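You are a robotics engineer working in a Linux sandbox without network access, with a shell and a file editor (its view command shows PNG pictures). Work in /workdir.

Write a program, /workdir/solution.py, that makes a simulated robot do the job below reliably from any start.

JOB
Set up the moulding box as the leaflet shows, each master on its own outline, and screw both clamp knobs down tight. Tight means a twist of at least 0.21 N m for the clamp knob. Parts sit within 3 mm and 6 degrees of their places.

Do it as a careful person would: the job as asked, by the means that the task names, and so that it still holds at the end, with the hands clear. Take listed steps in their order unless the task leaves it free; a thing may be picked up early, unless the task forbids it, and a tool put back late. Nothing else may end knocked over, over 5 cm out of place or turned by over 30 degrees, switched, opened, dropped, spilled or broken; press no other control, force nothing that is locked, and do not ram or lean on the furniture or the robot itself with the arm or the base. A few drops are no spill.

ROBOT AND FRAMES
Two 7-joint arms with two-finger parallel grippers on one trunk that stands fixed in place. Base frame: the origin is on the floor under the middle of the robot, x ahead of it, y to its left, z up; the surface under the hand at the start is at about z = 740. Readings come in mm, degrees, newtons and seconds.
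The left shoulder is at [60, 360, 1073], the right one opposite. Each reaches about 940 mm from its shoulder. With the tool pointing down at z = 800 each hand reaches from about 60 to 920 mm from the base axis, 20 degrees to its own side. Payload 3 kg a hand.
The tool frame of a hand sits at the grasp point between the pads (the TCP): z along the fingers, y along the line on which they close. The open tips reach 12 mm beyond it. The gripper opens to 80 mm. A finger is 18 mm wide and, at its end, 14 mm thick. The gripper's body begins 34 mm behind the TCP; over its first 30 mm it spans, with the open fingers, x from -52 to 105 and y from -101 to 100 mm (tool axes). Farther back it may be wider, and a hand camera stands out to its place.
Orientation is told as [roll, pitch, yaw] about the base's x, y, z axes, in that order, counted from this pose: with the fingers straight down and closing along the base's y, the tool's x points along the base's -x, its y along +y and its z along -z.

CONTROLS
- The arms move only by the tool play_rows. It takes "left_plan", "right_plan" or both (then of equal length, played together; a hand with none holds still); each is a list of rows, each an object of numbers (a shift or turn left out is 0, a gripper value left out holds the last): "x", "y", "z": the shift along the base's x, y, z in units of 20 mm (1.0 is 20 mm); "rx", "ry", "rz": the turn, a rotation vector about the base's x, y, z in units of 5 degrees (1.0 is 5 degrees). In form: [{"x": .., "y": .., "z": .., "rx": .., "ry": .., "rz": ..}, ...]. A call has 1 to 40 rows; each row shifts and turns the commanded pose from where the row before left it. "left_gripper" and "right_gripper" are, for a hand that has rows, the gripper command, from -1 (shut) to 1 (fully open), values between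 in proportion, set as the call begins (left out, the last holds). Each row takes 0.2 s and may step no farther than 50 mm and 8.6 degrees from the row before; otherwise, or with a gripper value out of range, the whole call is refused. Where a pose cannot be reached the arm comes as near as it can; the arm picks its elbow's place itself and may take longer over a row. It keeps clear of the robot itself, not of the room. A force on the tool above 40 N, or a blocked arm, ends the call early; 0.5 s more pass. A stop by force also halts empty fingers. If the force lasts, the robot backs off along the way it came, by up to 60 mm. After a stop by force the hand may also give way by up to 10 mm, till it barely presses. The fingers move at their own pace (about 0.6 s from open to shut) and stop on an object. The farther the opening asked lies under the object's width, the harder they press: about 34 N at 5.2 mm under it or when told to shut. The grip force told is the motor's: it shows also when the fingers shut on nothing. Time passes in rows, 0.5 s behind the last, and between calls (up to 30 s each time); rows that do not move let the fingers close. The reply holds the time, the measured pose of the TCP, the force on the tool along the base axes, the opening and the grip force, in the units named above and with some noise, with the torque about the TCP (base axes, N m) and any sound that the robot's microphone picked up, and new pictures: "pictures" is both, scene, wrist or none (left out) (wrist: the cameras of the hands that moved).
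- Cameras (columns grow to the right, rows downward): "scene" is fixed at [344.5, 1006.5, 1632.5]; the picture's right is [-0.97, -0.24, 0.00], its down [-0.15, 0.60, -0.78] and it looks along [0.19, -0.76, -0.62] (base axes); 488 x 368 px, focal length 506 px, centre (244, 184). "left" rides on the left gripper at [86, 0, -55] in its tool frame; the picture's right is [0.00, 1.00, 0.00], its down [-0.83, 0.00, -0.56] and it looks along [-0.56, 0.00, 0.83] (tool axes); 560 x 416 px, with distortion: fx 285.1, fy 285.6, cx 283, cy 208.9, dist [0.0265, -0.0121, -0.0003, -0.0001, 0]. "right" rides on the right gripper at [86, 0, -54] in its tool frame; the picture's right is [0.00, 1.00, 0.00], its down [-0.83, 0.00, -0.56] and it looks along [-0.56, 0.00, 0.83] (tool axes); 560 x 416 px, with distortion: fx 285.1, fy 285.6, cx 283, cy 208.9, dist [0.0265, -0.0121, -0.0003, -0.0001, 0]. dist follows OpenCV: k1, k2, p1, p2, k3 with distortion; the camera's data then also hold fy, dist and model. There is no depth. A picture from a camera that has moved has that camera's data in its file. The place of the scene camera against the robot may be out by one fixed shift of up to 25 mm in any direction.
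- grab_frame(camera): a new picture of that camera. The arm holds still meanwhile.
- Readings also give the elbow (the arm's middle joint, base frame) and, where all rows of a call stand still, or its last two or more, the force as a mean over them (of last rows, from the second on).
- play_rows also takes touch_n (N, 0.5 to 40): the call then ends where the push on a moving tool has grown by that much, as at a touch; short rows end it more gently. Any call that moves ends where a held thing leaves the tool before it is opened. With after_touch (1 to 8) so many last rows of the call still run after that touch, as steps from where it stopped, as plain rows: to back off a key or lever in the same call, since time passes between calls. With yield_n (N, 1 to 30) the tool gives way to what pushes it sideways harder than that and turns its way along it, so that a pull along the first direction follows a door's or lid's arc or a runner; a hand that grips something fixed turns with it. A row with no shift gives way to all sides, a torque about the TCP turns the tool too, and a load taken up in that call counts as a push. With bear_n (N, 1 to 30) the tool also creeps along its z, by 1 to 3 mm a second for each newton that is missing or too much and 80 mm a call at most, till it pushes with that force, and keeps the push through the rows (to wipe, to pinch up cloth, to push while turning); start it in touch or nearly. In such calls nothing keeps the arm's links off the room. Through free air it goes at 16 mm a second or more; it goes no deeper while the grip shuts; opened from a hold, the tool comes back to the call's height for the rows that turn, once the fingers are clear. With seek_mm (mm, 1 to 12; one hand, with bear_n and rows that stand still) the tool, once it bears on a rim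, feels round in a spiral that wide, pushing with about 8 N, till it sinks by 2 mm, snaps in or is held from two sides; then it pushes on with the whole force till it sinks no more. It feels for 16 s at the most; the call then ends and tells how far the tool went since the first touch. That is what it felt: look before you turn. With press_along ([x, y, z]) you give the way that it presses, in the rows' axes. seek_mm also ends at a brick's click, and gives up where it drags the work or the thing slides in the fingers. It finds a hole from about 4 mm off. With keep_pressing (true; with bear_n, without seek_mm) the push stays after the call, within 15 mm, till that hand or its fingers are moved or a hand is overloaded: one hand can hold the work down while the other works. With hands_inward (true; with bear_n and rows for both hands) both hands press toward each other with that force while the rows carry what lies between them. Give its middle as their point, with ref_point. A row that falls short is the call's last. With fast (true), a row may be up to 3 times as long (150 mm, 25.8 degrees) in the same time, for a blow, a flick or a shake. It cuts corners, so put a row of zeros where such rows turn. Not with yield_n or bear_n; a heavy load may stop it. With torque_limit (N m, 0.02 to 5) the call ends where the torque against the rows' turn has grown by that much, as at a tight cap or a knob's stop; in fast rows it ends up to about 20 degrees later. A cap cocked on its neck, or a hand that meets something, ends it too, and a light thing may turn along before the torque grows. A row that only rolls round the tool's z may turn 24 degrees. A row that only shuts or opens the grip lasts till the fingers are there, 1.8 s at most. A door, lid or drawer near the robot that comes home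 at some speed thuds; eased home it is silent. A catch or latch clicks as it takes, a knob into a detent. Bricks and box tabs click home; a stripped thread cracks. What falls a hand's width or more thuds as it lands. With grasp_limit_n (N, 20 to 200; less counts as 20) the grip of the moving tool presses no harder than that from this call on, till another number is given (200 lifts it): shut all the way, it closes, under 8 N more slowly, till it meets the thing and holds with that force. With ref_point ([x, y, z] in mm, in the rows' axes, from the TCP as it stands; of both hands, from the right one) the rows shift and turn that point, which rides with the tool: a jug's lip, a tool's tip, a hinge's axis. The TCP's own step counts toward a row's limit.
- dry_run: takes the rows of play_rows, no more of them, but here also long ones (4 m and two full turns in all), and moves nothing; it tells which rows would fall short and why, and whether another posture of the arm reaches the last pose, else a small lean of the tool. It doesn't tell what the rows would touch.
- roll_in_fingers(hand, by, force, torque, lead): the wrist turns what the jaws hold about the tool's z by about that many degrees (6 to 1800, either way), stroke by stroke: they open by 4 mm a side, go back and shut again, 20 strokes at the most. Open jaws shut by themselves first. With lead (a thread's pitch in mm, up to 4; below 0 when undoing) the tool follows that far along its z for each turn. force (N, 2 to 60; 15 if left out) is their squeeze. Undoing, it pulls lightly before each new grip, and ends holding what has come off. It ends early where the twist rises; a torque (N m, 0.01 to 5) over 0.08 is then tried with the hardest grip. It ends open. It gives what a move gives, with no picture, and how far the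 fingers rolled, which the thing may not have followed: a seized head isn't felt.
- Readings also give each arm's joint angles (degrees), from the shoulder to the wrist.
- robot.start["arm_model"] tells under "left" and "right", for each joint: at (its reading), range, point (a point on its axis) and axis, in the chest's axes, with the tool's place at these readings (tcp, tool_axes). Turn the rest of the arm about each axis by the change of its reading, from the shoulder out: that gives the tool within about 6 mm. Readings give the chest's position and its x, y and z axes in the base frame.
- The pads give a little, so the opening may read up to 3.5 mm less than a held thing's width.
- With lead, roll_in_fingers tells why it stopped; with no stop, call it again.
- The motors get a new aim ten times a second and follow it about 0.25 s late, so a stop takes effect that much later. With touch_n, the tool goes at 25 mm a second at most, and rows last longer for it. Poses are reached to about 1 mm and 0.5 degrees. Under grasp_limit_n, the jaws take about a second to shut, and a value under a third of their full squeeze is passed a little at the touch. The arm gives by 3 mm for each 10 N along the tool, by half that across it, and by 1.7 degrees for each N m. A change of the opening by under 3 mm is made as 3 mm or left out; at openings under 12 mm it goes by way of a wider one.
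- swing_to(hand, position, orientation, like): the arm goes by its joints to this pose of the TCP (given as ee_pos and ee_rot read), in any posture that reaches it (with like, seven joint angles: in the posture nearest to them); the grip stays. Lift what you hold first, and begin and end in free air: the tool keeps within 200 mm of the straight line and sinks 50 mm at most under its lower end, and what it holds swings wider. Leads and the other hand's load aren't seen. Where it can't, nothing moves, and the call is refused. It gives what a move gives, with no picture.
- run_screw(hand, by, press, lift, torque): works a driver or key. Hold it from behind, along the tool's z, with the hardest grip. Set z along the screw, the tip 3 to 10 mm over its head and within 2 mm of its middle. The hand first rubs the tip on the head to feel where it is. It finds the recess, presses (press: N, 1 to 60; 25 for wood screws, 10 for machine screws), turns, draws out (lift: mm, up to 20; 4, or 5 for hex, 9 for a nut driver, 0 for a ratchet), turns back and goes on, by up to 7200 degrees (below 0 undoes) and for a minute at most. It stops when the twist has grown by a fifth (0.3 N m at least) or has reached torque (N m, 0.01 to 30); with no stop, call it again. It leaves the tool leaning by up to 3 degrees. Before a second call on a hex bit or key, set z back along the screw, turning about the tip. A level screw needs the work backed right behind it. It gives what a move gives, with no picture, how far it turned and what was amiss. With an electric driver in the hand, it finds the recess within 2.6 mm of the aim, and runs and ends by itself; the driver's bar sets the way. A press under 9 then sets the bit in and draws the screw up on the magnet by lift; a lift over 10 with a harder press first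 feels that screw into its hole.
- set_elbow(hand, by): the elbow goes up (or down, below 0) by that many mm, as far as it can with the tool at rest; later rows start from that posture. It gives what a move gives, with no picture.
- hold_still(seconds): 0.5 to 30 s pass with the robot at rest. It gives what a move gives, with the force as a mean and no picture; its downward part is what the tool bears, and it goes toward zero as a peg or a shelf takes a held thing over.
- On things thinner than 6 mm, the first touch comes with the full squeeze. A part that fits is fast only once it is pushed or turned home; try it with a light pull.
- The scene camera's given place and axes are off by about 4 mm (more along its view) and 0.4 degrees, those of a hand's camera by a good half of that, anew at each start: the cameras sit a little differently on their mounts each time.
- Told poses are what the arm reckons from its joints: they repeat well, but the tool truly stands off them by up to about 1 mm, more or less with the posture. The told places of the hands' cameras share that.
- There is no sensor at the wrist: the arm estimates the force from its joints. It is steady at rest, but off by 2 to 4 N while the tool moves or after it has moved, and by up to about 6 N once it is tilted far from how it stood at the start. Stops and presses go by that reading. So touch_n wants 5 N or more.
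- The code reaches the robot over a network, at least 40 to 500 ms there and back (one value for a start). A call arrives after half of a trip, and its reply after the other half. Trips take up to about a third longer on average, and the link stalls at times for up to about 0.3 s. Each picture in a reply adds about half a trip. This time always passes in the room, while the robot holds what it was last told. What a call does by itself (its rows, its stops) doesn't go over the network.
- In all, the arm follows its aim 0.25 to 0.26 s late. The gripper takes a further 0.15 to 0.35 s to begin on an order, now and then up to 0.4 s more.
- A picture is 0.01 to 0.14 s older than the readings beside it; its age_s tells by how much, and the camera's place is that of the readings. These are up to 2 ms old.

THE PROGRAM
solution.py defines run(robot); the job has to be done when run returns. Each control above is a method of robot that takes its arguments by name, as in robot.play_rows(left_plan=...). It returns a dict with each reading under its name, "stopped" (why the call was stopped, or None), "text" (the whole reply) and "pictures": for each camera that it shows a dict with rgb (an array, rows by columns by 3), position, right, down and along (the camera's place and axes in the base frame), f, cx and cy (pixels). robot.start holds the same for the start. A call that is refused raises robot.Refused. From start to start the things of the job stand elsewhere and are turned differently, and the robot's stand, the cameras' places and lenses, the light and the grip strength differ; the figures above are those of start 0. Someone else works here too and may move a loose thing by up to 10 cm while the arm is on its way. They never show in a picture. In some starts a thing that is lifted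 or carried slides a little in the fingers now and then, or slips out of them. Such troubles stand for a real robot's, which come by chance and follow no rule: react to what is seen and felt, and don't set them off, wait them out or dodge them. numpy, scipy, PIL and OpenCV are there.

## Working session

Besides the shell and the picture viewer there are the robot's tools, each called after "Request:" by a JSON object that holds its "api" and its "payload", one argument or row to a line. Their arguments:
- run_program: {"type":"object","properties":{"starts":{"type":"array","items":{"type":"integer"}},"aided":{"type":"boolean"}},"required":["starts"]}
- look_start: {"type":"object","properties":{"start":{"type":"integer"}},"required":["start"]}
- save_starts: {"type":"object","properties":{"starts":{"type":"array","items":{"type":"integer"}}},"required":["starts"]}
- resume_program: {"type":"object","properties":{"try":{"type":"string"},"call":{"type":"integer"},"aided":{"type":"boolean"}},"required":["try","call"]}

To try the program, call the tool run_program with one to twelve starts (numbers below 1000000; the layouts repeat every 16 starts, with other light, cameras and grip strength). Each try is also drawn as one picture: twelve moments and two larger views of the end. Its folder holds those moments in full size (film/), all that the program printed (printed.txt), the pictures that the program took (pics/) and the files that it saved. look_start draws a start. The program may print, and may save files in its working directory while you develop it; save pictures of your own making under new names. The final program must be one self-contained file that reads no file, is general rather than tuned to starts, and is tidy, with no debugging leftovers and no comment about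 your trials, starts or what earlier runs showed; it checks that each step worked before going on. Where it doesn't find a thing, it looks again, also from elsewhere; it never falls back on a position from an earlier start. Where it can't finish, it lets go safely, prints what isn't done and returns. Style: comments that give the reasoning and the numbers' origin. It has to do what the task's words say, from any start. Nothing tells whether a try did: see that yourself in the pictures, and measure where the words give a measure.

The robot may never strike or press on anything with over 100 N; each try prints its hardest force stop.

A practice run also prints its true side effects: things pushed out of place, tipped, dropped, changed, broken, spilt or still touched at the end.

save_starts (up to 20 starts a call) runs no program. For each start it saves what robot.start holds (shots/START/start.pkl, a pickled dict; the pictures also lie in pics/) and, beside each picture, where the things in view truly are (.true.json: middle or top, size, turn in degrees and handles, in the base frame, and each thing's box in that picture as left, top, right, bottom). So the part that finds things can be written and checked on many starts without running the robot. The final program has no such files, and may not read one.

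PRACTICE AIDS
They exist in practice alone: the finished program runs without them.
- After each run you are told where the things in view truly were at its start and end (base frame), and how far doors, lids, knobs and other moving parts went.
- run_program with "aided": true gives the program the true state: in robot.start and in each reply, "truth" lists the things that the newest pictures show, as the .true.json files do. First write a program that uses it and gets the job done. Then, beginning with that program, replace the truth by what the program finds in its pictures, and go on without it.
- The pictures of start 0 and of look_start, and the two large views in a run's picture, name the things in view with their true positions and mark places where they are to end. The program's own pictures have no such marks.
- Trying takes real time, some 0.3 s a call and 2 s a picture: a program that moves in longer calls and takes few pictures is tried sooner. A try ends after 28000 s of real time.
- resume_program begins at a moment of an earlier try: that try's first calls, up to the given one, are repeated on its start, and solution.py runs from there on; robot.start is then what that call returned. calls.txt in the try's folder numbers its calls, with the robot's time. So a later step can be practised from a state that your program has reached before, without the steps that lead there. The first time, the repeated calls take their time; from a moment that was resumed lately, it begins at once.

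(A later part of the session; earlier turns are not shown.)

```bash
cd /workdir && cat src/a_geometry.py src/b_kit.py
```

```text
"""Set up the moulding box.

Lengths are in mm, angles in degrees, poses are 4 x 4 matrices.
"""
import copy
import itertools
from collections import namedtuple

import cv2
import numpy as np
from scipy.ndimage import gaussian_filter, maximum_filter
from scipy.spatial.transform import Rotation


class Trouble(Exception):
    """A step did not go as it should: look again and try again."""


class NotFound(Trouble):
    """A search or a plan came to nothing, which is seldom better the next time."""


# ---------------------------------------------------------------- geometry

TABLE = 740.0  # height of the table top, as the task gives it
UP = np.array([0.0, 0.0, 1.0])


def shift(x=0.0, y=0.0, z=0.0):
    pose = np.eye(4)
    pose[:3, 3] = x, y, z
    return pose


def spin(vector):
    """The turn by a rotation vector in degrees."""
    pose = np.eye(4)
    pose[:3, :3] = cv2.Rodrigues(np.radians(np.asarray(vector, float)))[0]
    return pose


def turn(x=0.0, y=0.0, z=0.0):
    """The turn about the fixed x, y and z axes, in that order."""
    return spin((0, 0, z)) @ spin((0, y, 0)) @ spin((x, 0, 0))


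def nudge(six):
    """A small motion from three shifts and a rotation vector."""
    return shift(*six[:3]) @ spin(six[3:])


def turn_between(a, b):
    """The rotation vector, in base axes, that takes pose a to pose b."""
    return np.degrees(Rotation.from_matrix(b[:3, :3] @ a[:3, :3].T).as_rotvec())


def invert(pose):
    return np.linalg.inv(pose)


def moved(pose, points):
    return np.asarray(points, float) @ pose[:3, :3].T + pose[:3, 3]


def upended(up):
    """The least turn after which this direction of a thing points up."""
    pose = np.eye(4)
    pose[:3, :3] = Rotation.align_vectors([(0, 0, 1)], [up])[0].as_matrix()
    return pose


def about(point, motion):
    """The motion, with its turn taken about this point."""
    return shift(*point) @ motion @ shift(*-np.asarray(point))


def apart(a, b):
    """The distance and the angle between two poses."""
    return length(a[:3, 3] - b[:3, 3]), length(turn_between(a, b))


def tilt(pose):
    return np.degrees(np.arccos(np.clip(pose[2, 2], -1, 1)))


def heading(pose):
    return np.degrees(np.arctan2(pose[1, 0], pose[0, 0]))


def wrap(angle, period=360.0):
    return (angle + period / 2) % period - period / 2


def length(vector):
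    return float(np.linalg.norm(vector))


def unit(vector):
    return vector / (length(vector) + 1e-9)


def ramp(value, low, high):
    """0 at low, 1 at high, linear in between."""
    return np.clip((value - low) / (high - low), 0, 1)


def rectangle(x0, x1, y0, y1):
    return np.array([[x0, y0], [x1, y0], [x1, y1], [x0, y1]], float)


def circle(radius, x=0.0, lobes=0.0, corners=16):
    """A round outline about (x, 0), with six lobes of the given height."""
    angle = np.linspace(0, 2 * np.pi, corners, endpoint=False)
    radius = radius + lobes * np.cos(6 * angle)
    return np.c_[x + radius * np.cos(angle), radius * np.sin(angle)]


def inset(outline, by):
    """The anticlockwise outline drawn inward by so much."""
    side = np.roll(outline, -1, 0) - outline
    side /= np.linalg.norm(side, axis=1)[:, None]
    after = side[:, ::-1] * (-1, 1)
    before = np.roll(after, 1, 0)
    return outline + by * (after + before) / (1 + (after * before).sum(1))[:, None]


def loft(outline, *levels, pose=np.eye(4)):
    """A solid as a stack of rings: the outline at each (height, inset)."""
    rings = [np.c_[inset(outline, by), np.full(len(outline), z)] for z, by in levels]
    return moved(pose, rings)


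def prism(outline, bottom, top):
    return loft(outline, (bottom, 0), (top, 0))


def along_lines(starts, ends, spacing):
    """Evenly spread points on line segments, and the step vector at each."""
    points, steps = [], []
    for start, end in zip(starts, ends):
        count = max(1, round(length(end - start) / spacing))
        step = (end - start) / count
        points.append(start + np.outer(np.arange(count) + 0.5, step))
        steps.append(np.tile(step, (count, 1)))
    return np.vstack(points), np.vstack(steps)


def edge_points(solids, spacing):
    """Points and steps along all edges of some solids."""
    starts, ends = [], []
    for rings in solids:
        starts += [rings.reshape(-1, 3), rings[:-1].reshape(-1, 3)]
        ends += [np.roll(rings, -1, 1).reshape(-1, 3), rings[1:].reshape(-1, 3)]
    return along_lines(np.vstack(starts), np.vstack(ends), spacing)


def skin_points(rings, spacing=6.0):
    """Points all over a solid, too close together for a finger to pass between."""
    points = [edge_points([rings], spacing / 2)[0]]
    for ring in (rings[0], rings[-1]):
        middle = ring.mean(0)
        axes = np.linalg.svd(ring - middle)[2][:2]
        flat = ((ring - middle) @ axes.T).astype(np.float32)
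        grid = itertools.product(*map(np.arange, flat.min(0), flat.max(0), (spacing,) * 2))
        points += [middle + np.array(spot) @ axes for spot in grid
                   if cv2.pointPolygonTest(flat, tuple(map(float, spot)), False) > 0]
    return np.vstack(points)
# ---------------------------------------------------------------- the kit
# All sizes were measured in rectified close-up pictures of the kit. Each
# shape stands upright in its own frame, with the origin under its middle.


def traced(text):
    return np.array([pair.split(",") for pair in text.split()], float)


# The outlines painted on the board, each about its key. A master is 0.2 mm
# smaller all round than its outline.
OUTLINES = {
    "frog": traced("""
        22.2,0.1 21.2,3.0 15.2,8.5 12.3,14.4 10.4,16.5 8.5,17.3 6.0,17.6 3.2,16.5 0.3,14.7
        -2.2,14.6 -6.4,16.8 -9.1,17.0 -11.3,16.3 -12.8,14.9 -13.6,13.3 -14.7,8.6 -16.2,6.7
        -19.8,3.8 -21.0,2.5 -22.2,-0.3 -22.3,-3.7 -20.6,-7.7 -18.6,-10.0 -16.1,-12.0
        -13.0,-13.5 -8.3,-14.9 -3.0,-15.5 0.3,-15.5 6.3,-14.9 12.4,-13.2 17.6,-10.6
        19.9,-8.5 21.7,-5.7 22.4,-2.8"""),
    "heart": traced("""
        17.3,14.4 12.7,15.3 8.5,15.0 5.0,13.7 1.5,11.0 -0.3,10.6 -5.3,13.6 -7.8,14.2
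        -11.2,14.5 -14.8,13.8 -16.9,12.9 -19.3,11.2 -20.7,9.9 -22.4,6.3 -22.8,3.5
        -21.8,-0.7 -19.0,-4.9 -13.2,-10.6 -1.4,-20.2 0.1,-20.8 1.9,-20.2 14.0,-9.8
        17.5,-6.0 20.1,-2.2 22.0,3.5 21.7,8.8 20.0,11.9"""),
    "butterfly": traced("""
        -20.5,11.3 -21.6,8.9 -21.8,6.9 -20.4,2.9 -18.0,-0.1 -12.0,-3.0 -11.8,-4.3
        -15.4,-6.9 -16.7,-9.4 -16.8,-12.4 -15.5,-14.7 -13.0,-16.4 -10.5,-16.9 -7.9,-16.2
        -5.7,-15.0 -3.1,-12.6 -0.9,-11.7 2.2,-11.9 6.9,-14.4 10.1,-15.3 12.6,-14.9
        14.4,-13.9 16.2,-11.5 16.4,-9.0 15.4,-6.9 12.0,-5.0 12.0,-3.8 16.8,-2.2 19.0,-0.4
        21.6,3.1 22.7,6.8 22.2,9.0 21.0,11.0 19.3,12.4 16.8,13.3 13.8,13.2 8.1,11.5
        4.4,12.8 1.8,9.8 0.1,9.1 -1.9,9.5 -4.1,12.9 -8.0,11.8 -12.2,13.5 -14.8,14.1
        -17.8,13.5"""),
}
KEY_X = {"frog": -54.0, "heart": 0.0, "butterfly": 54.0}
BOARD_TOP, GROOVE_FLOOR = 19.0, 14.0
LONG_GROOVE_Y, END_GROOVE_X, GROOVE_HALF = 39.0, 88.5, 5.8
WALL_HEIGHT = 44.0
STUD_X, STUD_TOP = 118.0, 84.0
HEEL_X, HEEL_TOP = 140.0, 58.0  # the post under a strap's heel, level with the walls
STRAP_HOLE_X, STRAP_HEIGHT = 2.0, 10.0  # its hole for the stud; its nose points to -x
KNOB_TIGHT = HEEL_TOP + STRAP_HEIGHT  # the height of a knob that is screwed down,
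KNOB_LOOSE = KNOB_TIGHT + 7.5  # and of one that rests on the start of the thread


class Shape:
    """The model of one kind of thing.

    symmetry: the turn about z after which it is the same again.
    marks: (rings, the colour within or None) for outlines on its top.
    underside: points within and around a mark that only its underside has.
    """

    def __init__(self, name, colour, solids, symmetry=360, marks=(), underside=(), spacing=0.8):
        self.name, self.colour, self.solids = name, colour, solids
        self.symmetry, self.underside = symmetry, underside
        self.twins = [turn(z=yaw) for yaw in range(0, 360, symmetry)]
        self.corners = np.vstack([rings.reshape(-1, 3) for rings in solids])
        self.bounds = np.stack([self.corners.min(0), self.corners.max(0)], 1)
        self.middle = self.bounds.mean(1)
        self.radius = np.linalg.norm(self.corners - self.middle, axis=1).max()
        self.edges = edge_points(solids, spacing)
        self.skin = np.vstack([skin_points(rings) for rings in solids])
        self.boxes = np.array([np.c_[rings.min((0, 1)), rings.max((0, 1))] for rings in solids])
        self.marks = [(*along_lines(np.vstack(rings), np.vstack(
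            [np.roll(ring, -1, 0) for ring in rings]), spacing), within) for rings, within in marks]


def master(name, shoulder, top, bevel, relief):
    """A master, with a relief on top and the dark 17 x 9 pocket for its key underneath."""
    body = loft(inset(OUTLINES[name], 0.2), (0, 0), (shoulder, 0), (top, bevel))
    pocket = [(x, y, 0) for x in (-6, -3, 0, 3, 6) for y in (-2.5, 0, 2.5)]
    rim = [(x, y, 0) for x in (-8, -4, 0, 4, 8) for y in (-7, 7)]
    return Shape(name + " master", "ochre", [body, prism(circle(6), top, relief)],
                 underside=(np.array(pocket), np.array(rim)))


def wall(name, colour, half, notch_x, notch_up):
    """A wall 10 thick with two half-lap notches, 11.6 wide, eased at the mouth."""
    profile = [(-half, 0), (half, 0), (half, WALL_HEIGHT)]
    for x in (notch_x, -notch_x):
        profile += [(x + 7.3, WALL_HEIGHT), (x + 5.8, WALL_HEIGHT - 2), (x + 5.8, 21.5),
                    (x - 5.8, 21.5), (x - 5.8, WALL_HEIGHT - 2), (x - 7.3, WALL_HEIGHT)]
    profile = np.array(profile + [(-half, WALL_HEIGHT)], float)
    stand = turn(x=90) if notch_up else shift(z=WALL_HEIGHT) @ turn(x=-90)
    solid = loft(profile, (-5, 0.7), (-4.3, 0), (4.3, 0), (5, 0.7), pose=stand)
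    return Shape(name, colour, [solid], 180)


def knob():
    """A black grip with six lobes on a brass hub."""
    grip = loft(circle(15, lobes=1, corners=48), (5, 0.7), (5.7, 0), (16, 0), (17, 1))
    hub, rim = prism(circle(6.5), 0, 5)[0], prism(circle(12), 0, 5)[1]
    return Shape("clamp knob", "black", [grip, prism(circle(9), 0, 5)], 60, underside=(hub, rim))


def board():
    """The plate with its rounded corners, its white outlines and the rims of its grooves."""
    def mirrored(quarter):
        return np.vstack([quarter, quarter[::-1] * (-1, 1), -quarter, quarter[::-1] * (1, -1)])

    def on_top(outline):
        return prism(outline, 0, BOARD_TOP)[1]

    plate = mirrored(circle(6, corners=16)[:5] + (154, 64))
    x0, x1 = END_GROOVE_X - GROOVE_HALF, END_GROOVE_X + GROOVE_HALF
    y0, y1 = LONG_GROOVE_Y - GROOVE_HALF, LONG_GROOVE_Y + GROOVE_HALF
    rims = [rectangle(-x0, x0, -y0, y0), mirrored(np.array(
        [(x1, y0), (106, y0), (106, y1), (x1, y1), (x1, 56), (x0, 56), (x0, y1)]))]
    paint = [OUTLINES[name] + (x, 0) for name, x in KEY_X.items()]
    return Shape("board", "slate", [loft(plate, (0, 0), (BOARD_TOP - 1, 0), (BOARD_TOP, 1))],
                 marks=[(list(map(on_top, paint)), "paint"), (list(map(on_top, rims)), None)],
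                 spacing=1.5)


FROG = master("frog", 15, 16.5, 1, 17.7)
HEART = master("heart", 16.8, 17.8, 0.8, 18.5)
BUTTERFLY = master("butterfly", 14, 16, 1.4, 18.5)
MASTERS = (FROG, HEART, BUTTERFLY)
LONG_WALL = wall("long wall", "white", 105, END_GROOVE_X, True)
END_WALL = wall("end wall", "blue", 55, LONG_GROOVE_Y, False)
WALLS = (LONG_WALL, END_WALL)
STRAP = Shape("clamp strap", "red", [loft(
    traced("34,-13 34,13 -18,13 -34,8 -34,-8 -18,-13"),
    (0, 0.6), (0.6, 0), (STRAP_HEIGHT - 0.6, 0), (STRAP_HEIGHT, 0.6))])
KNOB = knob()
BOARD = board()
POSTS = Shape("posts", None, [
    prism(circle(radius, side * x), BOARD_TOP, top) for side in (-1, 1)
    for radius, x, top in ((4, STUD_X, STUD_TOP), (8, HEEL_X, HEEL_TOP),
                           (3, HEEL_X, HEEL_TOP + 9))], spacing=4)
# An A3 sheet that leans back by 27 degrees over a flat foot; the origin is on its lower edge.
LEAFLET = Shape("leaflet", "paper", [
    loft(rectangle(-210, 210, 0, 297), (-2, 0), (0, 0), pose=turn(x=63)),
    prism(rectangle(-210, 210, 2, 193), 0, 2)], spacing=3)


class Thing:
    """A shape at a pose."""

    def __init__(self, shape, pose):
        self.shape, self.pose = shape, pose

    @property
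    def middle(self):
        return moved(self.pose, self.shape.middle)

    @property
    def corners(self):
        return moved(self.pose, self.shape.corners)

    @property
    def solids(self):
        return [moved(self.pose, rings) for rings in self.shape.solids]

    def carried(self, pose):
        """The same thing, given that its own pose is told in this frame."""
        return Thing(self.shape, pose @ self.pose)
```

```bash
cd /workdir && cat src/e_planning.py
```

```text
# ---------------------------------------------------------------- planning

Grasp = namedtuple("Grasp", "pose width cost")  # the TCP's pose in the part's frame
Plan = namedtuple("Plan", "cost arm grasp goal")  # goal: the pose in which the part is left
HOVER = 55.0  # from this high over a grasp, the camera has the part in mid-picture
WIDER_TO_TAKE, WIDER_TO_LEAVE = 12.0, 7.0
# Turns at which flat pads meet a master's outline squarely from both sides, best first.
FIRM_TURNS = {FROG: (0, 140, 45, 90, 20, 160), HEART: (30, 145, 90, 10),
              BUTTERFLY: (0, 55, 125, 85)}
HANDY = np.array([540.0, 0.0])  # both arms reach this place on the table with ease


def cost_of(plan):
    return plan.cost if plan else np.inf


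def hand_boxes(opening):
    """The hand as boxes (x0, x1, y0, y1, z0, z1) in the tool frame, from pictures of it."""
    boxes = [(-23, 23, -102, 102, -45, -34), (-30, 30, -103, 103, -112, -45),  # body
             (-53, -28, -20, 20, -83, -43), (28, 80, -7, 7, -100, -68),  # plug, camera's stalk
             (75, 108, -20, 20, -85, -47), (100, 117, -20, 20, -80, -56),  # camera
             (-48, 48, -103, 98, -155, -112), (-55, 55, -55, 55, -290, -155)]  # wrist
    for inner, outer, z0, z1 in ((0, 14, -7, 12), (2, 21, -17, -7), (8, 27, -34, -17)):
        boxes += [(-10, 10, opening / 2 + inner, opening / 2 + outer, z0, z1),
                  (-10, 10, -opening / 2 - outer, -opening / 2 - inner, z0, z1)]
    return np.array(boxes, float).reshape(-1, 3, 2)


def box_distance(points, boxes):
    """The least distance from any of the points to any of the boxes."""
    if len(points) == 0:
        return np.inf
    outside = np.maximum(boxes[:, None, :, 0] - points, points - boxes[:, None, :, 1])
    return float(np.sqrt((np.maximum(outside, 0) ** 2).sum(2).min()))


def lowest(pose, opening, load=None):
    """The height of the lowest point of the hand and of its load."""
    height = pose[2, 3] + (hand_boxes(opening) * pose[2, :3, None]).min(2).sum(1).min()
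    return min(height, load.carried(pose).corners[:, 2].min()) if load else height


def sag(shape):
    """How far a slide in the fingers, of some 4 mm and 8 degrees, lowers a part's far end."""
    return 4 + 0.14 * shape.radius


def on_table(shape, pose):
    """The pose raised or lowered so that the shape touches the table."""
    return shift(z=TABLE - moved(pose, shape.corners)[:, 2].min()) @ pose


def upright(pose):
    """The pose set flat on the table."""
    return shift(*pose[:2, 3], TABLE) @ turn(z=heading(pose))


def at_rest(shape, pose):
    """The nearest pose in which the shape lies on a face, or on its rim, on the bare table."""
    up = pose[2, :3]
    if shape in WALLS or shape is STRAP or abs(up[2]) > 0.7:
        up = np.sign(up) * (np.arange(3) == np.abs(up).argmax())
    else:
        up = unit(up * (1, 1, 0))
    return on_table(shape, about(moved(pose, shape.middle), upended(pose[:3, :3] @ up)) @ pose)


def stands(thing):
    """Whether a part is upright on the table, which tells its height exactly."""
    return np.allclose(thing.pose, upright(thing.pose), atol=0.05)


class Room:
    """The things that the hand has to keep clear of, as a cloud of points."""

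    def __init__(self, things):
        self.points = np.vstack([np.zeros((0, 3))]
                                + [moved(thing.pose, thing.shape.skin) for thing in things])

    def gap_to(self, thing):
        return box_distance(moved(invert(thing.pose), self.points), thing.shape.bounds[None])

    def clearance(self, arm, pose, opening, load=None):
        """The gap between these things and the hand with its load, up to 30 mm."""
        points = self.points[self.points[:, 2] > lowest(pose, opening, load) - 30]
        points = points[np.abs(points[:, :2] - pose[:2, 3]).max(1) < 380]
        local, boxes = moved(invert(pose), points), hand_boxes(opening)
        near = ((local > boxes[..., 0].min(0) - 30) & (local < boxes[..., 1].max(0) + 30)).all(1)
        gap = min(30, box_distance(local[near], boxes))
        if len(points):  # the wrist's housing is a ball of some 65 mm
            gap = min(gap, np.linalg.norm(points - arm.posture(pose).wrist, axis=1).min() - 65)
        if load:
            gap = min(gap, box_distance(moved(invert(load.pose), local), load.shape.bounds[None]))
        return gap

    def access(self, arm, pose, opening):
        """What it costs to come straight down to a pose and to leave it; inf if it can't be."""
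        column = [shift(z=height) @ pose for height in (0, 20, HOVER, 90)]
        if lowest(pose, opening) < TABLE + 1 or not all(map(arm.reaches, column[::3])):
            return np.inf
        gaps = []
        for at in column:
            gaps.append(self.clearance(arm, at, opening))
            if gaps[-1] < 1.2:
                return np.inf
        posture = arm.posture(pose)
        across = ramp(-arm.side * arm.bearing(pose[:3, 3]), 30, 60)  # over to the other side
        failures = sum(np.less(apart(pose, other), (70, 8)).all() for other in arm.shunned)
        return (10 / min(gaps) + 4 * ramp(gaps[-1], 20, 5) + 40 / posture.slack
                + (posture.twist / 130) ** 4 + 2 * across + 6 * failures)

    def route(self, arm, goal):
        """Corners of a free way to the goal: up, across and down.

        It runs as low as it safely can, but always higher than a standing
        wall, as loose things may have been moved. Where the leaflet is in the
        way, it draws back toward the shoulder first.
        """
        def drawn_back(pose, by):
            inward = (arm.shoulder - pose[:3, 3]) * (1, 1, 0)
            return shift(*inward * min(by / length(inward), 0.35)) @ pose

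        ends = (arm.pose, goal)
        hand = (arm.opening, arm.load and arm.load.carried(shift(z=sag(arm.load.shape) - 5)))
        if length((goal - arm.pose)[:2, 3]) < 8 and apart(*ends)[1] < 8:  # just up or down
            return [goal]
        needed = min(10, *(self.clearance(arm, shift(z=HOVER) @ end, *hand) - 1 for end in ends))
        for back, level in itertools.product((0, 70, 150, 240), (56, 76, 96, 120, 170, 240)):
            high = [shift(z=max(0, TABLE + level - lowest(end, *hand))) @ end for end in ends]
            across = [high[0], *(drawn_back(at, back) for at in high if back), high[1]]
            way = itertools.chain(*(arm.line(a, b, 15) for a, b in zip(across, across[1:])))
            if all(arm.posture(at).slack > 0.5 and lowest(at, *hand) > TABLE + 50
                   and self.clearance(arm, at, *hand) > needed for at in way):
                corners = [*across, goal]
                return [b for a, b in zip([ends[0]] + corners, corners)
                        if not np.allclose(a, b)] or [goal]
        raise Trouble("there is no free way for the hand")


def pinch(shape, frame):
    """A frame moved midway between pads that close along its y, and their distance then."""
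    points = moved(invert(frame), shape.edges[0])
    touched = points[np.abs(points[:, 0]) < 9, 1]
    width = 32.0 if shape is KNOB else np.ptp(touched)  # pads meet the knob's lobes
    return frame @ shift(y=(touched.min() + touched.max()) / 2), width


def seating_grasps(shape):
    """The grasps from above with which a part can be put in its seat."""
    # Each spot: the part's turn under the hand, x along the pads, the TCP's height, a cost.
    leans = (0, 10, -10, 20, -20, 30, -30)
    if shape is LONG_WALL:
        # Taken off its middle, the notch that is nearer to the camera is in the picture.
        spots = [(yaw, x, 36, cost) for yaw in (0, 180)
                 for x, cost in ((-25, 0), (-45, 2), (25, 3), (-65, 5))]
    elif shape is END_WALL:
        # Off its middle and high up, or the hand would meet the stud beside it.
        spots = [(yaw, x, z, abs(x) / 50 + z / 10 - 4)
                 for yaw in (0, 180) for x in (0, -20, 20) for z in (40, 43)]
    elif shape is STRAP:
        spots = [(yaw, x * sign, 0, cost) for yaw, sign in ((0, 1), (180, -1))
                 for x, cost in ((2, 0), (-8, 1), (16, 2))]
    elif shape is KNOB:
        # It is turned about the tool's axis, so the hand leans no more than the pads give.
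        spots, leans = [(yaw, 0, 15, 0) for yaw in range(0, 360, 60)], (0, 3, -3)
    else:
        spots = [(yaw + half, 0, 14, rank / 2) for half in (0, 180)
                 for rank, yaw in enumerate(FIRM_TURNS[shape])]
    found = []
    for yaw, x, z, cost in spots:
        frame, width = pinch(shape, turn(z=yaw) @ shift(x))
        for lean in leans:
            # The lowest corner of the pads stays 1.6 mm over the part's underside.
            z_tips = 1.6 + 12 * np.cos(np.radians(lean)) + 10 * np.sin(np.radians(abs(lean)))
            pose = frame @ shift(z=max(z, z_tips)) @ turn(y=lean) @ DOWN
            found.append(Grasp(pose, width, cost + abs(lean) / 5 + (shape is KNOB) * abs(lean)))
    return found


def ways_to_seat(room, arms, shape, pose, wider=WIDER_TO_LEAVE):
    """The hands and grasps with which a part can be left at this pose, cheapest first."""
    ways = [Plan(grasp.cost + room.access(arm, pose @ twin @ grasp.pose, grasp.width + wider),
                 arm, grasp, pose @ twin)
            for grasp in seating_grasps(shape) for arm in arms for twin in shape.twins]
    return sorted((way for way in ways if way.cost < np.inf), key=cost_of)


def seating_plan(room, thing, ways):
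    """The best of these ways, given that the part has to be taken where it is. Or None."""
    best = None
    for way in ways if tilt(thing.pose) < 25 else ():
        if way.cost + 1 >= cost_of(best):
            break
        cost = way.cost + room.access(way.arm, thing.pose @ way.grasp.pose,
                                      way.grasp.width + WIDER_TO_TAKE)
        if cost < cost_of(best):
            best = way._replace(cost=cost)
    return best


def pinches(thing):
    """Frames on a part for the middle between the pads, with y as the closing line."""
    shape = thing.shape
    if shape in WALLS:
        out = 70 if shape is LONG_WALL else 22  # as near to an end as the notch allows
        frames = [shift(x, 0, z) for x in (0, -out, out) for z in (10, 36)]
        frames += [shift(x, y, 0) @ turn(x=90) for x in (-out, out) for y in (-3, 3)]
    elif shape is STRAP:
        frames = [shift(x, 0, z) for x in (2, -10, 20) for z in (2, 8)]
        frames += [shift(0, y, z) @ turn(z=90) for y in (-4, 4) for z in (2, 8)]
    else:
        yaws = FIRM_TURNS.get(shape, range(0, 180, 15))
        if 30 < tilt(thing.pose) < 150:  # on its edge, just one line across it is level
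            yaws = [np.degrees(np.arctan2(thing.pose[2, 1], thing.pose[2, 0]))]
        frames = [turn(z=yaw) @ shift(z=z) for yaw in yaws
                  for z in ((8, 13) if shape is KNOB else (4, 8, 12))]
    return [pinch(shape, frame) for frame in frames]


def next_rests(thing, frame):
    """How a part, pinched in this frame, can be stood: (its direction that is up, a cost).

    The hand can turn a part by a quarter turn at most, about the closing line.
    So a part that is upside down first goes on its edge, and a wall that lies
    flat, which the pads can take only by its edges, first goes on its end.
    """
    shape, closing = thing.shape, frame[:3, 1]
    if abs(closing[2]) < 0.5 and tilt(thing.pose) < 115:
        # A low part that is let go at a slant just falls flat.
        slants = (0,) if shape in WALLS else (0, -10, 10, -20, 20, -30, 30)
        return [(moved(spin(slant * closing), UP), abs(slant) / 6) for slant in slants]
    slants = (0,) if shape in WALLS else (0, -4, 4, -8, 8)
    return [(moved(spin(slant * closing), side * frame[:3, 0]), 8 + abs(slant) / 2)
            for side in (-1, 1) for slant in slants]


def turning_grasps(thing, as_it_lies=False):
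    """Grasps with which a part can be brought nearer to upright: (grasp, what is then up)."""
    found, now_up = [], thing.pose[2, :3]
    same = [(at_rest(thing.shape, thing.pose)[2, :3], 0)]
    for frame, width in pinches(thing):
        closing, anchor = frame[:3, 1], frame[:3, 3]
        if abs(closing @ now_up) > 0.6:
            continue
        opening = width + WIDER_TO_TAKE
        level = unit(np.cross(closing, now_up))
        for (up, cost), side, lean, depth in itertools.product(
                same if as_it_lies else next_rests(thing, frame),
                (-1, 1), range(-40, 60, 5), (2.5, 9)):
            pose = np.eye(4)
            pose[:3, :3] = np.c_[side * level, side * closing, np.cross(level, closing)]
            pose = pose @ turn(y=lean) @ DOWN
            lean_then = np.degrees(np.arccos(np.clip(-pose[:3, 2] @ up, -1, 1)))
            no_gain = up[2] < 0.8 and up @ now_up > 0.9
            if lean_then > 60 or (no_gain and not as_it_lies):
                continue
            # Start with the anchor well on the pads, then keep the hand off the table.
            pose[:3, 3] = anchor - depth * pose[:3, 2]
            rest = on_table(thing.shape, upended(up))
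            for stand, margin in ((thing.pose, 1.6), (rest, 2.6)):
                pose[:3, 3] += stand[2, :3] * max(0, TABLE + margin - lowest(stand @ pose, opening))
            x, _, z = moved(invert(pose), anchor)
            if (abs(x) < 7.5 and z < 10 and box_distance(
                    moved(invert(pose), thing.shape.skin), hand_boxes(opening + 8)) > 2):
                cost += (abs(lean) + lean_then) / 20 + (x ** 2 + (z - 2.5) ** 2) / 25
                found.append((Grasp(pose, width, cost + length(anchor - thing.shape.middle) / 20), up))
    return sorted(found, key=lambda entry: entry[0].cost)


def from_edge(table, points):
    """How far within the table's outline the outermost of these points is."""
    points = np.atleast_2d(points)[:, :2]
    return min((points - table.min(0)).min(), (table.max(0) - points).min())


def free_spots(room, table, around):
    """Places on the table, with a cost: those around a point and with room are cheap."""
    spots = []
    for spot in itertools.product(*map(np.arange, table.min(0), table.max(0), (30, 30))):
        free = min(np.linalg.norm(room.points[:, :2] - spot, axis=1).min(), from_edge(table, spot))
        if free > 40:
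            spots.append((length(spot - around[:2]) / 70 + 400 / min(free, 130), spot))
    return sorted(spots, key=lambda entry: entry[0])


def resting_plan(room, table, arm, thing, grasp, up, around, cost_after=lambda goal: 0):
    """Where on the table this arm can best stand a part that it holds so, with `up` up."""
    shape = thing.shape
    rest = on_table(shape, upended(up))
    # Where the finger tips stand out under the part, it is let go that much higher.
    lift = max(0, TABLE + 1.5 - lowest(rest @ grasp.pose, grasp.width + WIDER_TO_TAKE))
    rest = shift(*-moved(rest, shape.middle)[:2], lift) @ rest
    plans = []
    for spot_cost, spot in free_spots(room, table, around)[:150]:
        stood = [Thing(shape, shift(*spot) @ turn(z=yaw) @ rest) for yaw in range(0, 360, 30)]
        here = [Plan(spot_cost + apart(one.pose, thing.pose)[1] / 120
                     + room.access(arm, one.pose @ grasp.pose, grasp.width + WIDER_TO_TAKE),
                     arm, grasp, one.pose)
                for one in stood if from_edge(table, one.corners) > 30 and room.gap_to(one) > 22]
        plans += sorted((plan for plan in here if plan.cost < np.inf), key=cost_of)[:4]
        if len(plans) >= 100:
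            break
    # Working out what comes after is slow, so only the likeliest are followed up.
    best = None
    for rank, plan in enumerate(sorted(plans, key=cost_of)[:40]):
        if best and (rank >= 12 or plan.cost + 4 >= best.cost):
            break
        cost = plan.cost + cost_after(plan.goal)
        if cost < cost_of(best):
            best = plan._replace(cost=cost)
    return best


def turning_plan(room, arms, thing, table, ways):
    """The best way to stand a part elsewhere, more upright, so that the work can go on.

    Where there is no room to turn it, it is first carried into the open as it lies.
    """
    def takes(part, count, as_it_lies=False):
        found = []
        for grasp, up in turning_grasps(part, as_it_lies):
            if len(found) == count and grasp.cost + 1 >= found[-1][0]:
                break
            found += [(grasp.cost + room.access(arm, part.pose @ grasp.pose,
                                                grasp.width + WIDER_TO_TAKE), arm, grasp, up)
                      for arm in arms]
            found = sorted((one for one in found if one[0] < np.inf), key=lambda one: one[0])[:count]
        return found

    def cost_after(goal):
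        if tilt(goal) < 45:
            return cost_of(seating_plan(room, Thing(thing.shape, upright(goal)), ways))
        return min((one[0] for one in takes(Thing(thing.shape, goal), 1)), default=np.inf)

    for as_it_lies in (False, True) if ways else ():
        for cost, arm, grasp, up in takes(thing, 5, as_it_lies):
            plan = resting_plan(room, table, arm, thing, grasp, up, HANDY, cost_after)
            if plan:
                return plan._replace(cost=cost + plan.cost)
    return None
```

```bash
cd /workdir && cat src/g_job.py
```

```text
# ---------------------------------------------------------------- the job

PITCH = 1.25  # of the studs' M8 thread
THREAD = 6 * 360  # the turn from where a knob rests on the thread to where it meets the strap
TWIST = 0.3  # N m: the 0.21 asked for, and a margin for the arm's estimate of it
PATIENCE = 24  # moves and mishaps that one part may take
AWKWARD = 20  # from this cost of a plan on, it may pay to set the part down and take it anew
# Spreads in the tool's axes for a part that has stayed put in the fingers, and one that has slid.
HELD_FIRM = (1.5, 1, 0.7, 0.5, 0.7, 2)
HELD_SLID = (3, 0.7, 5, 0.7, 6, 2)
BOARD_NUDGED = (3, 3, 0.5, 0.01, 0.01, 1)
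Move = namedtuple("Move", "part seat plan")  # with no seat, the part is set down on the table


class Job(Scene):
    """The handling of the parts."""

    def take(self, thing, plan):
        """Pick a part up. Tells whether it was done; if the part has shifted, it is not."""
        arm, grasp, shape = plan.arm, plan.grasp, thing.shape
        opening = grasp.width + WIDER_TO_TAKE
        self.travel(arm, shift(z=HOVER) @ thing.pose @ grasp.pose)
        arm.grip(opening)
        views = [arm.view(self.things())]
        self.loose.remove(thing)
        found = self.find_again(views, thing)
        print("take", shape.name, arm.hand, "cost", round(plan.cost, 1), "lean", round(180 - tilt(thing.pose @ grasp.pose)), (found.pose[:3, 3] - thing.pose[:3, 3]).round(1), turn_between(thing.pose, found.pose).round(1), np.round(found[1:], 2))  # DEBUG
        # A white wall in the shade takes on the table's colour, so sharp edges alone may do.
        there = found.sharp > STILL_THERE and found.sharp + found.score > 0.75
        if there:
            shifted = np.greater(apart(found.pose, thing.pose), (8, 8)).any()
            thing.pose = found.pose
            if shifted:
                self.loose.append(thing)
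                return False
        at = thing.pose @ grasp.pose
        try:
            if not there:
                raise Trouble(f"the {shape.name} is no longer where it was")
            arm.move(shift(z=35) @ at, step=12)
            if arm.feel(at) > 2.5:
                arm.shunned.append(at)
                raise Trouble(f"the fingers met something at the {shape.name}")
            arm.grip(0)
            print("  width", arm.opening, "for", round(grasp.width, 1), arm.reading("grasp_force"), (arm.pose[:3, 3] - at[:3, 3]).round(1))  # DEBUG
            if not -4 < arm.opening - grasp.width < 3:
                arm.shunned.append(at)
                arm.grip(max(opening, arm.opening + WIDER_TO_LEAVE))
                raise Trouble(f"the fingers did not close on the {shape.name} as they should")
        except Trouble:
            self.lost.append(thing)
            arm.rise(HOVER)
            raise
        # The pads have drawn the part to the middle between them.
        held = invert(arm.pose) @ thing.pose
        arm.load = Load(shape, shift(y=-(held @ grasp.pose)[1, 3]) @ held)
        arm.rise(30, step=10)
        return True

    def look_at_load(self, arm, view):
        """See how the part sits in the fingers now. Tells whether it has slid."""
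        def fit_from(slide, spreads, reaches):
            held = arm.load.carried(view.tool @ slide)
            return fit([view], held, self.kit(), spreads, view.tool, reaches)

        firm = best_of((fit_from(shift(x), HELD_FIRM, (8, 5, 3, 2, 2)) for x in (0, -1.5, 1.5)), "sharp")
        slid = best_of((fit_from(slide, HELD_SLID, (12, 8, 5, 3, 2, 2))
                        for slide in (np.eye(4), shift(z=5), turn(y=8), turn(y=-8))), "sharp")
        for name, one in (("firm", firm), ("slid", slid)):  # DEBUG
            change = invert(view.tool) @ one.pose  # DEBUG
            print("  ", name, (moved(change, arm.load.shape.middle) - arm.load.middle).round(1), turn_between(arm.load.pose, change).round(1), np.round(one[1:], 2), arm.opening)  # DEBUG
        if slid.sharp < firm.sharp + 0.12:
            return invert(view.tool) @ firm.pose, False
        # One picture tells the distance along the line of sight poorly,
        # but it is known that a part never slides into the hand.
        held, sight = invert(view.tool) @ slid.pose, -arm.mount[:3, 3]
        inward = max(0, -(held @ invert(arm.load.taken))[2, 3])
        return shift(*sight * inward / sight[2]) @ held, True

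    def look_at_board(self, view):
        """The board as this picture has it, which shares the picture's errors with the load."""
        # Its many parallel edges may be mistaken for each other, so a few starts are tried.
        found = best_of((self.fit_board([view], upright(self.board) @ shift(x), BOARD_NUDGED,
                                        (8, 5, 3, 2, 2)) for x in (0, -3, 3)), "sharp")
        print("   board", (found.pose[:3, 3] - self.board[:3, 3]).round(2), turn_between(self.board, found.pose).round(2), np.round(found[1:], 2))  # DEBUG
        if found.sharp < STILL_ON_BOARD:
            self.board_seen = False
            raise Trouble("the board is no longer where it was")
        self.board = found.pose

    def lower_into(self, arm, seat, place):
        """Bring the held part down into a place on the board. Tells whether it went in."""
        def aim(height):
            return shift(z=height) @ self.board @ place @ invert(held)

        # A first look from over the studs, a second from as low as they hide nothing.
        held, over_studs = arm.load.pose, STUD_TOP + 6 + sag(seat.shape) - place[2, 3]
        for height in (max(over_studs, seat.entry + 30), max(seat.entry + 12, 42)):
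            self.travel(arm, aim(height))
            view = arm.view(self.things())
            held, has_slid = self.look_at_load(arm, view)
            if has_slid:
                arm.load.pose = held
            self.look_at_board(view)
            if has_slid and not (arm.reaches(aim(0)) and Room(self.things()).clearance(
                    arm, aim(1), arm.opening + WIDER_TO_LEAVE) > 0):
                raise Trouble(f"the {seat.shape.name} sits askew in the fingers")
        arm.move(aim(seat.entry + 12), step=12)
        arm.move(aim(seat.entry + 4), step=3)
        # What misses its key, groove or stud stays 4 mm high or more, and a wall with one end
        # on the rim half of that. The arm tells heights to 0.4 mm unless the part has slid;
        # the pictures tell them in any case, but only to 1.5 mm.
        down = (upright(self.board) @ place @ invert(arm.load.taken))[2, 3]
        low_enough = max(down + 1.5, aim(2)[2, 3])
        arm.feel(aim(min(0, down - aim(0)[2, 3]) - 5))
        print("   stopped", (arm.pose[:3, 3] - aim(0)[:3, 3]).round(2), "high %.1f" % (arm.pose[2, 3] - down))  # DEBUG
        is_wall, along = seat.shape in WALLS, (self.board @ place)[:3, 0]
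        for slide in (0, 3.5, -7, 0) if is_wall else (0, 0):
            if arm.pose[2, 3] > (down + 0.9 if is_wall else low_enough):
                arm.rub(slide * along)
                print("   RUB", slide, (arm.pose[:3, 3] - aim(0)[:3, 3]).round(2), "high %.1f" % (arm.pose[2, 3] - down), self.link.readings["stopped"])  # DEBUG
        return arm.pose[2, 3] < low_enough

    def put_in(self, arm, seat, goal):
        """Seat the held part, let go of it and see that it is in."""
        place = invert(self.board) @ goal
        if not any(self.lower_into(arm, seat, place) for _ in range(2)):
            raise Trouble(f"the {seat.shape.name} does not go in")
        arm.load, seat.filled, seat.pose = None, True, place
        arm.grip(arm.opening + WIDER_TO_LEAVE + 1)
        arm.rise(HOVER)
        view = arm.view(self.things())
        self.look_at_board(view)
        seat.checked = self.sits([view], seat)

    def sits(self, views, seat):
        """Whether these pictures show a seat's part in it."""
        want = seat.carried(self.board)
        yaws = (0, 20, 40) if seat.shape is KNOB else (0,)
        found = best_of((fit(views, Thing(seat.shape, want.pose @ turn(z=yaw)), self.kit(but=seat),
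                             (2, 2, 1.5, 1.5, 1.5, 10 if seat.shape is KNOB else 3))
                         for yaw in yaws), "sharp")
        print("   placed", seat.shape.name, (moved(found.pose, seat.shape.middle) - want.middle).round(2), (want.pose[:3, :3].T @ turn_between(want.pose, found.pose)).round(1), np.round(found[1:], 2))  # DEBUG
        return found.sharp > STILL_ON_BOARD and self.is_home(seat, found.pose)

    def inspect(self, seats, arm=None):
        """Look at the board from three sides, and see that these seats' parts are in place."""
        alone = len(seats) == 1 and self.board_seen
        spot = seats[0].carried(self.board).middle if alone else self.board[:3, 3]
        views = self.views_round(spot, 70 + seats[0].shape.radius if alone else 210, arm)
        found = self.fit_board(views, upright(self.board), ON_A_FLAT, (10, 6, 4, 3, 2))
        self.board_seen = found.sharp > STILL_ON_BOARD
        if self.board_seen:
            self.board = found.pose
        elif alone:
            raise Trouble("the board is no longer where it was")
        else:
            self.find_board(views)
            self.board_seen = True
        # What is out of place may hide the parts under it, so those are judged another time.
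        for seat in reversed(seats):
            seat.checked = self.sits(views, seat)
            if not seat.checked:
                seat.filled = False
                self.lost.append(seat.carried(self.board))
                raise Trouble(f"the {seat.shape.name} is not in its place")

    def let_go(self, arm):
        """Lower the held part till it touches, and open the fingers."""
        arm.feel(shift(z=TABLE - 15 - lowest(arm.pose, arm.opening, arm.load)) @ arm.pose)
        thing, arm.load = arm.load.carried(arm.pose), None
        print("  set down", thing.shape.name, thing.middle.round(1), "low %.1f" % (thing.corners[:, 2].min() - TABLE), "tilt", round(tilt(thing.pose)))  # DEBUG
        self.loose.append(thing)
        arm.grip(arm.opening + WIDER_TO_TAKE)
        arm.rise(max(HOVER, thing.corners[:, 2].max() + 25 - lowest(arm.pose, arm.opening)))
        return thing

    def set_down(self, arm, goal):
        """Stand the held part on the table at this pose."""
        shape = arm.load.shape
        self.travel(arm, shift(z=40) @ goal @ invert(arm.load.pose))
        arm.load.pose = self.look_at_load(arm, arm.view(self.things()))[0]
        at = goal @ invert(arm.load.pose)
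        arm.move(shift(z=max(20, TABLE + 20 - lowest(at, arm.opening))) @ at, step=8)
        thing = self.let_go(arm)
        if tilt(thing.pose) < 4:
            thing.pose = upright(thing.pose)
            return
        views = self.views_round(thing.middle, 80 + shape.radius)
        self.loose.remove(thing)
        if not self.examine(thing, views):
            self.lost.append(thing)
            raise Trouble(f"the {shape.name} did not stay where it was set down")

    def put_aside(self, arm):
        """Set down, as it is and anywhere, a part that could not be seated."""
        room, grasp = Room(self.things()), Grasp(invert(arm.load.pose), arm.opening, 0)
        now = arm.load.carried(arm.pose)
        for up in [UP] * bool(tilt(now.pose) < 30) + [now.pose[2, :3]]:
            plan = resting_plan(room, self.table, arm, now, grasp, up, now.middle)
            if plan:
                return self.set_down(arm, plan.goal)
        raise Trouble(f"there is no place for the {now.shape.name}")

    def tighten(self, seat):
        """Screw down a knob that sits on its stud."""
        ways = ways_to_seat(Room(self.things(but=seat)), self.arms, KNOB, self.board @ seat.pose,
                            WIDER_TO_TAKE)
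        if not ways:
            raise NotFound("no hand can turn the clamp knob")
        _, arm, grasp, goal = ways[0]
        seat.pose = invert(self.board) @ goal
        self.travel(arm, shift(z=HOVER) @ goal @ grasp.pose)
        arm.grip(grasp.width + WIDER_TO_TAKE)
        self.look_at_board(arm.view(self.things()))
        # 2 mm higher than for a lift: finger tips that brushed the strap would turn it.
        grip = shift(z=2) @ grasp.pose
        arm.move(shift(z=30) @ self.board @ seat.pose @ grip, step=12)
        if arm.feel(self.board @ seat.pose @ grip) > 2.5:
            arm.rise(HOVER)
            raise Trouble("the fingers met something at the clamp knob")
        # The hand drifts as it rolls, so the thread is done in three goes, with the hand
        # centred after each. The knob is tight when the torque stops two goes in a row.
        stops = 0
        for _ in range(5):
            reply = self.link.call("roll_in_fingers", hand=arm.hand, by=0.37 * THREAD, force=20,
                                   torque=TWIST, lead=PITCH)
            seat.turned += abs(reply["fingers rolled"])
            seat.pose[2, 3] = max(KNOB_TIGHT, KNOB_LOOSE - seat.turned * PITCH / 360)
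            stops = stops + 1 if "torque asked" in (reply["stopped"] or "") else 0
            drift = (arm.pose - self.board @ seat.pose @ grip)[:3, 3]
            print("   rolled", reply["fingers rolled"], drift.round(2), reply["stopped"])  # DEBUG
            if stops == 2 or (reply["stopped"] and not stops):
                break
            arm.move(shift(*-drift) @ arm.pose, step=3)
        arm.rise(HOVER)
        if stops < 2 or seat.turned < THREAD / 2:
            raise Trouble("the clamp knob did not come tight")
        seat.pose[2, 3], seat.tight = KNOB_TIGHT, True

    def best_move(self, parts, due):
        """The best thing to do with one of these parts, while these seats are due. Or None."""
        rooms = {part: Room(self.things(but=part)) for part in parts}
        ways = {(part, seat): ways_to_seat(room, self.arms, seat.shape, self.board @ seat.pose)
                for part, room in rooms.items()
                for seat in self.seats if seat.shape is part.shape and not seat.filled}
        moves = [Move(part, seat, seating_plan(rooms[part], part, ways[part, seat]))
                 for part, seat in ways if seat in due]

        def cost_with_twin(move):
            twin = [cost_of(plan) for part, seat, plan in moves if part.shape is move.part.shape
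                    and part is not move.part and seat is not move.seat]
            return cost_of(move.plan) + 0.9 * min([*twin, 2 * AWKWARD])

        best = min(moves, key=cost_with_twin, default=Move(None, None, None))
        for part in parts if cost_of(best.plan) > AWKWARD else ():
            onward = sorted((way for pair in ways if pair[0] is part for way in ways[pair]), key=cost_of)
            detour = turning_plan(rooms[part], self.arms, part, self.table, onward)
            print("  detour", part.shape.name, round(cost_of(detour), 1), "direct", round(cost_of(best.plan), 1))  # DEBUG
            if cost_of(detour) < cost_of(best.plan):
                return Move(part, None, detour)
        return best if best.plan else None

    def fill_one(self, due):
        """Fill one of these seats, or else come nearer to that."""
        def at_hand():
            return [part for part in self.loose if any(part.shape is seat.shape for seat in due)]

        if not at_hand():
            self.find_missing()
            if not at_hand():
                raise NotFound(f"the {due[0].shape.name} is not to be found")
            return
        # What has fallen on the board is in the way of the others, whether it is due or not.
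        plate = Room([Thing(BOARD, self.board)])
        fallen = [part for part in self.loose if not stands(part) and plate.gap_to(part) < 4]
        move = self.best_move(fallen, due) or self.best_move(at_hand(), due)
        if not move:
            part = at_hand()[0]
            self.loose.remove(part)
            self.lost.append(part)  # perhaps it lies otherwise than it seemed to
            raise NotFound(f"no hand can get at the {part.shape.name}")
        if self.take(move.part, move.plan):
            if move.seat:
                self.put_in(move.plan.arm, move.seat, move.plan.goal)
            else:
                self.set_down(move.plan.arm, move.plan.goal)

    def undone(self):
        return [seat for seat in self.seats if not (seat.filled and seat.tight)]

    def advance(self):
        """Do the next thing that is to be done. Tells whether all is done and seen to be."""
        holder = next((arm for arm in self.arms if arm.load), None)
        step = next((step for step in self.steps if set(step) & set(self.undone())), [])
        filled = [seat for seat in self.seats if seat.filled]
        unchecked = [seat for seat in filled if not seat.checked]
        unscrewed = [seat for seat in step if seat.filled and not seat.tight]
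        if not self.surveyed:
            self.look_round()
        elif not self.board_seen:
            self.inspect([] if holder else filled, holder)
        elif holder:
            self.put_aside(holder)
        elif self.lost:
            self.find_lost()
        elif unchecked:
            self.inspect(unchecked)
        elif unscrewed:
            self.tighten(unscrewed[0])
        elif step:
            self.fill_one([seat for seat in step if not seat.filled])
        else:
            self.inspect(self.seats)
            return True
        return False

    def clear_away(self):
        """Set down what a hand still holds, at worst where it is, and take both hands clear."""
        for arm in self.arms:
            for set_down in (self.put_aside, self.let_go):
                try:
                    if arm.load:
                        set_down(arm)
                    self.travel(arm, arm.home)
                    break
                except Trouble as trouble:
                    print(f"Trouble: {trouble}.")

    def do(self):
        fewest, patience, done = len(self.seats), PATIENCE, False
        while not done and patience > 0:
            patience -= 1
            try:
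                done = self.advance()
            except Trouble as trouble:
                print(f"Trouble: {trouble}.")
                for seat in self.seats:  # a mishap may have knocked what was in place
                    seat.checked = False
                if isinstance(trouble, Dropped):
                    self.lost.append(trouble.thing)
                if isinstance(trouble, NotFound):
                    patience -= PATIENCE // 4
            if len(self.undone()) < fewest:
                fewest, patience = len(self.undone()), PATIENCE
        self.clear_away()
        for seat in self.undone():
            print(f"Not done: one {seat.shape.name} is not {'tight' if seat.filled else 'in place'}.")
```

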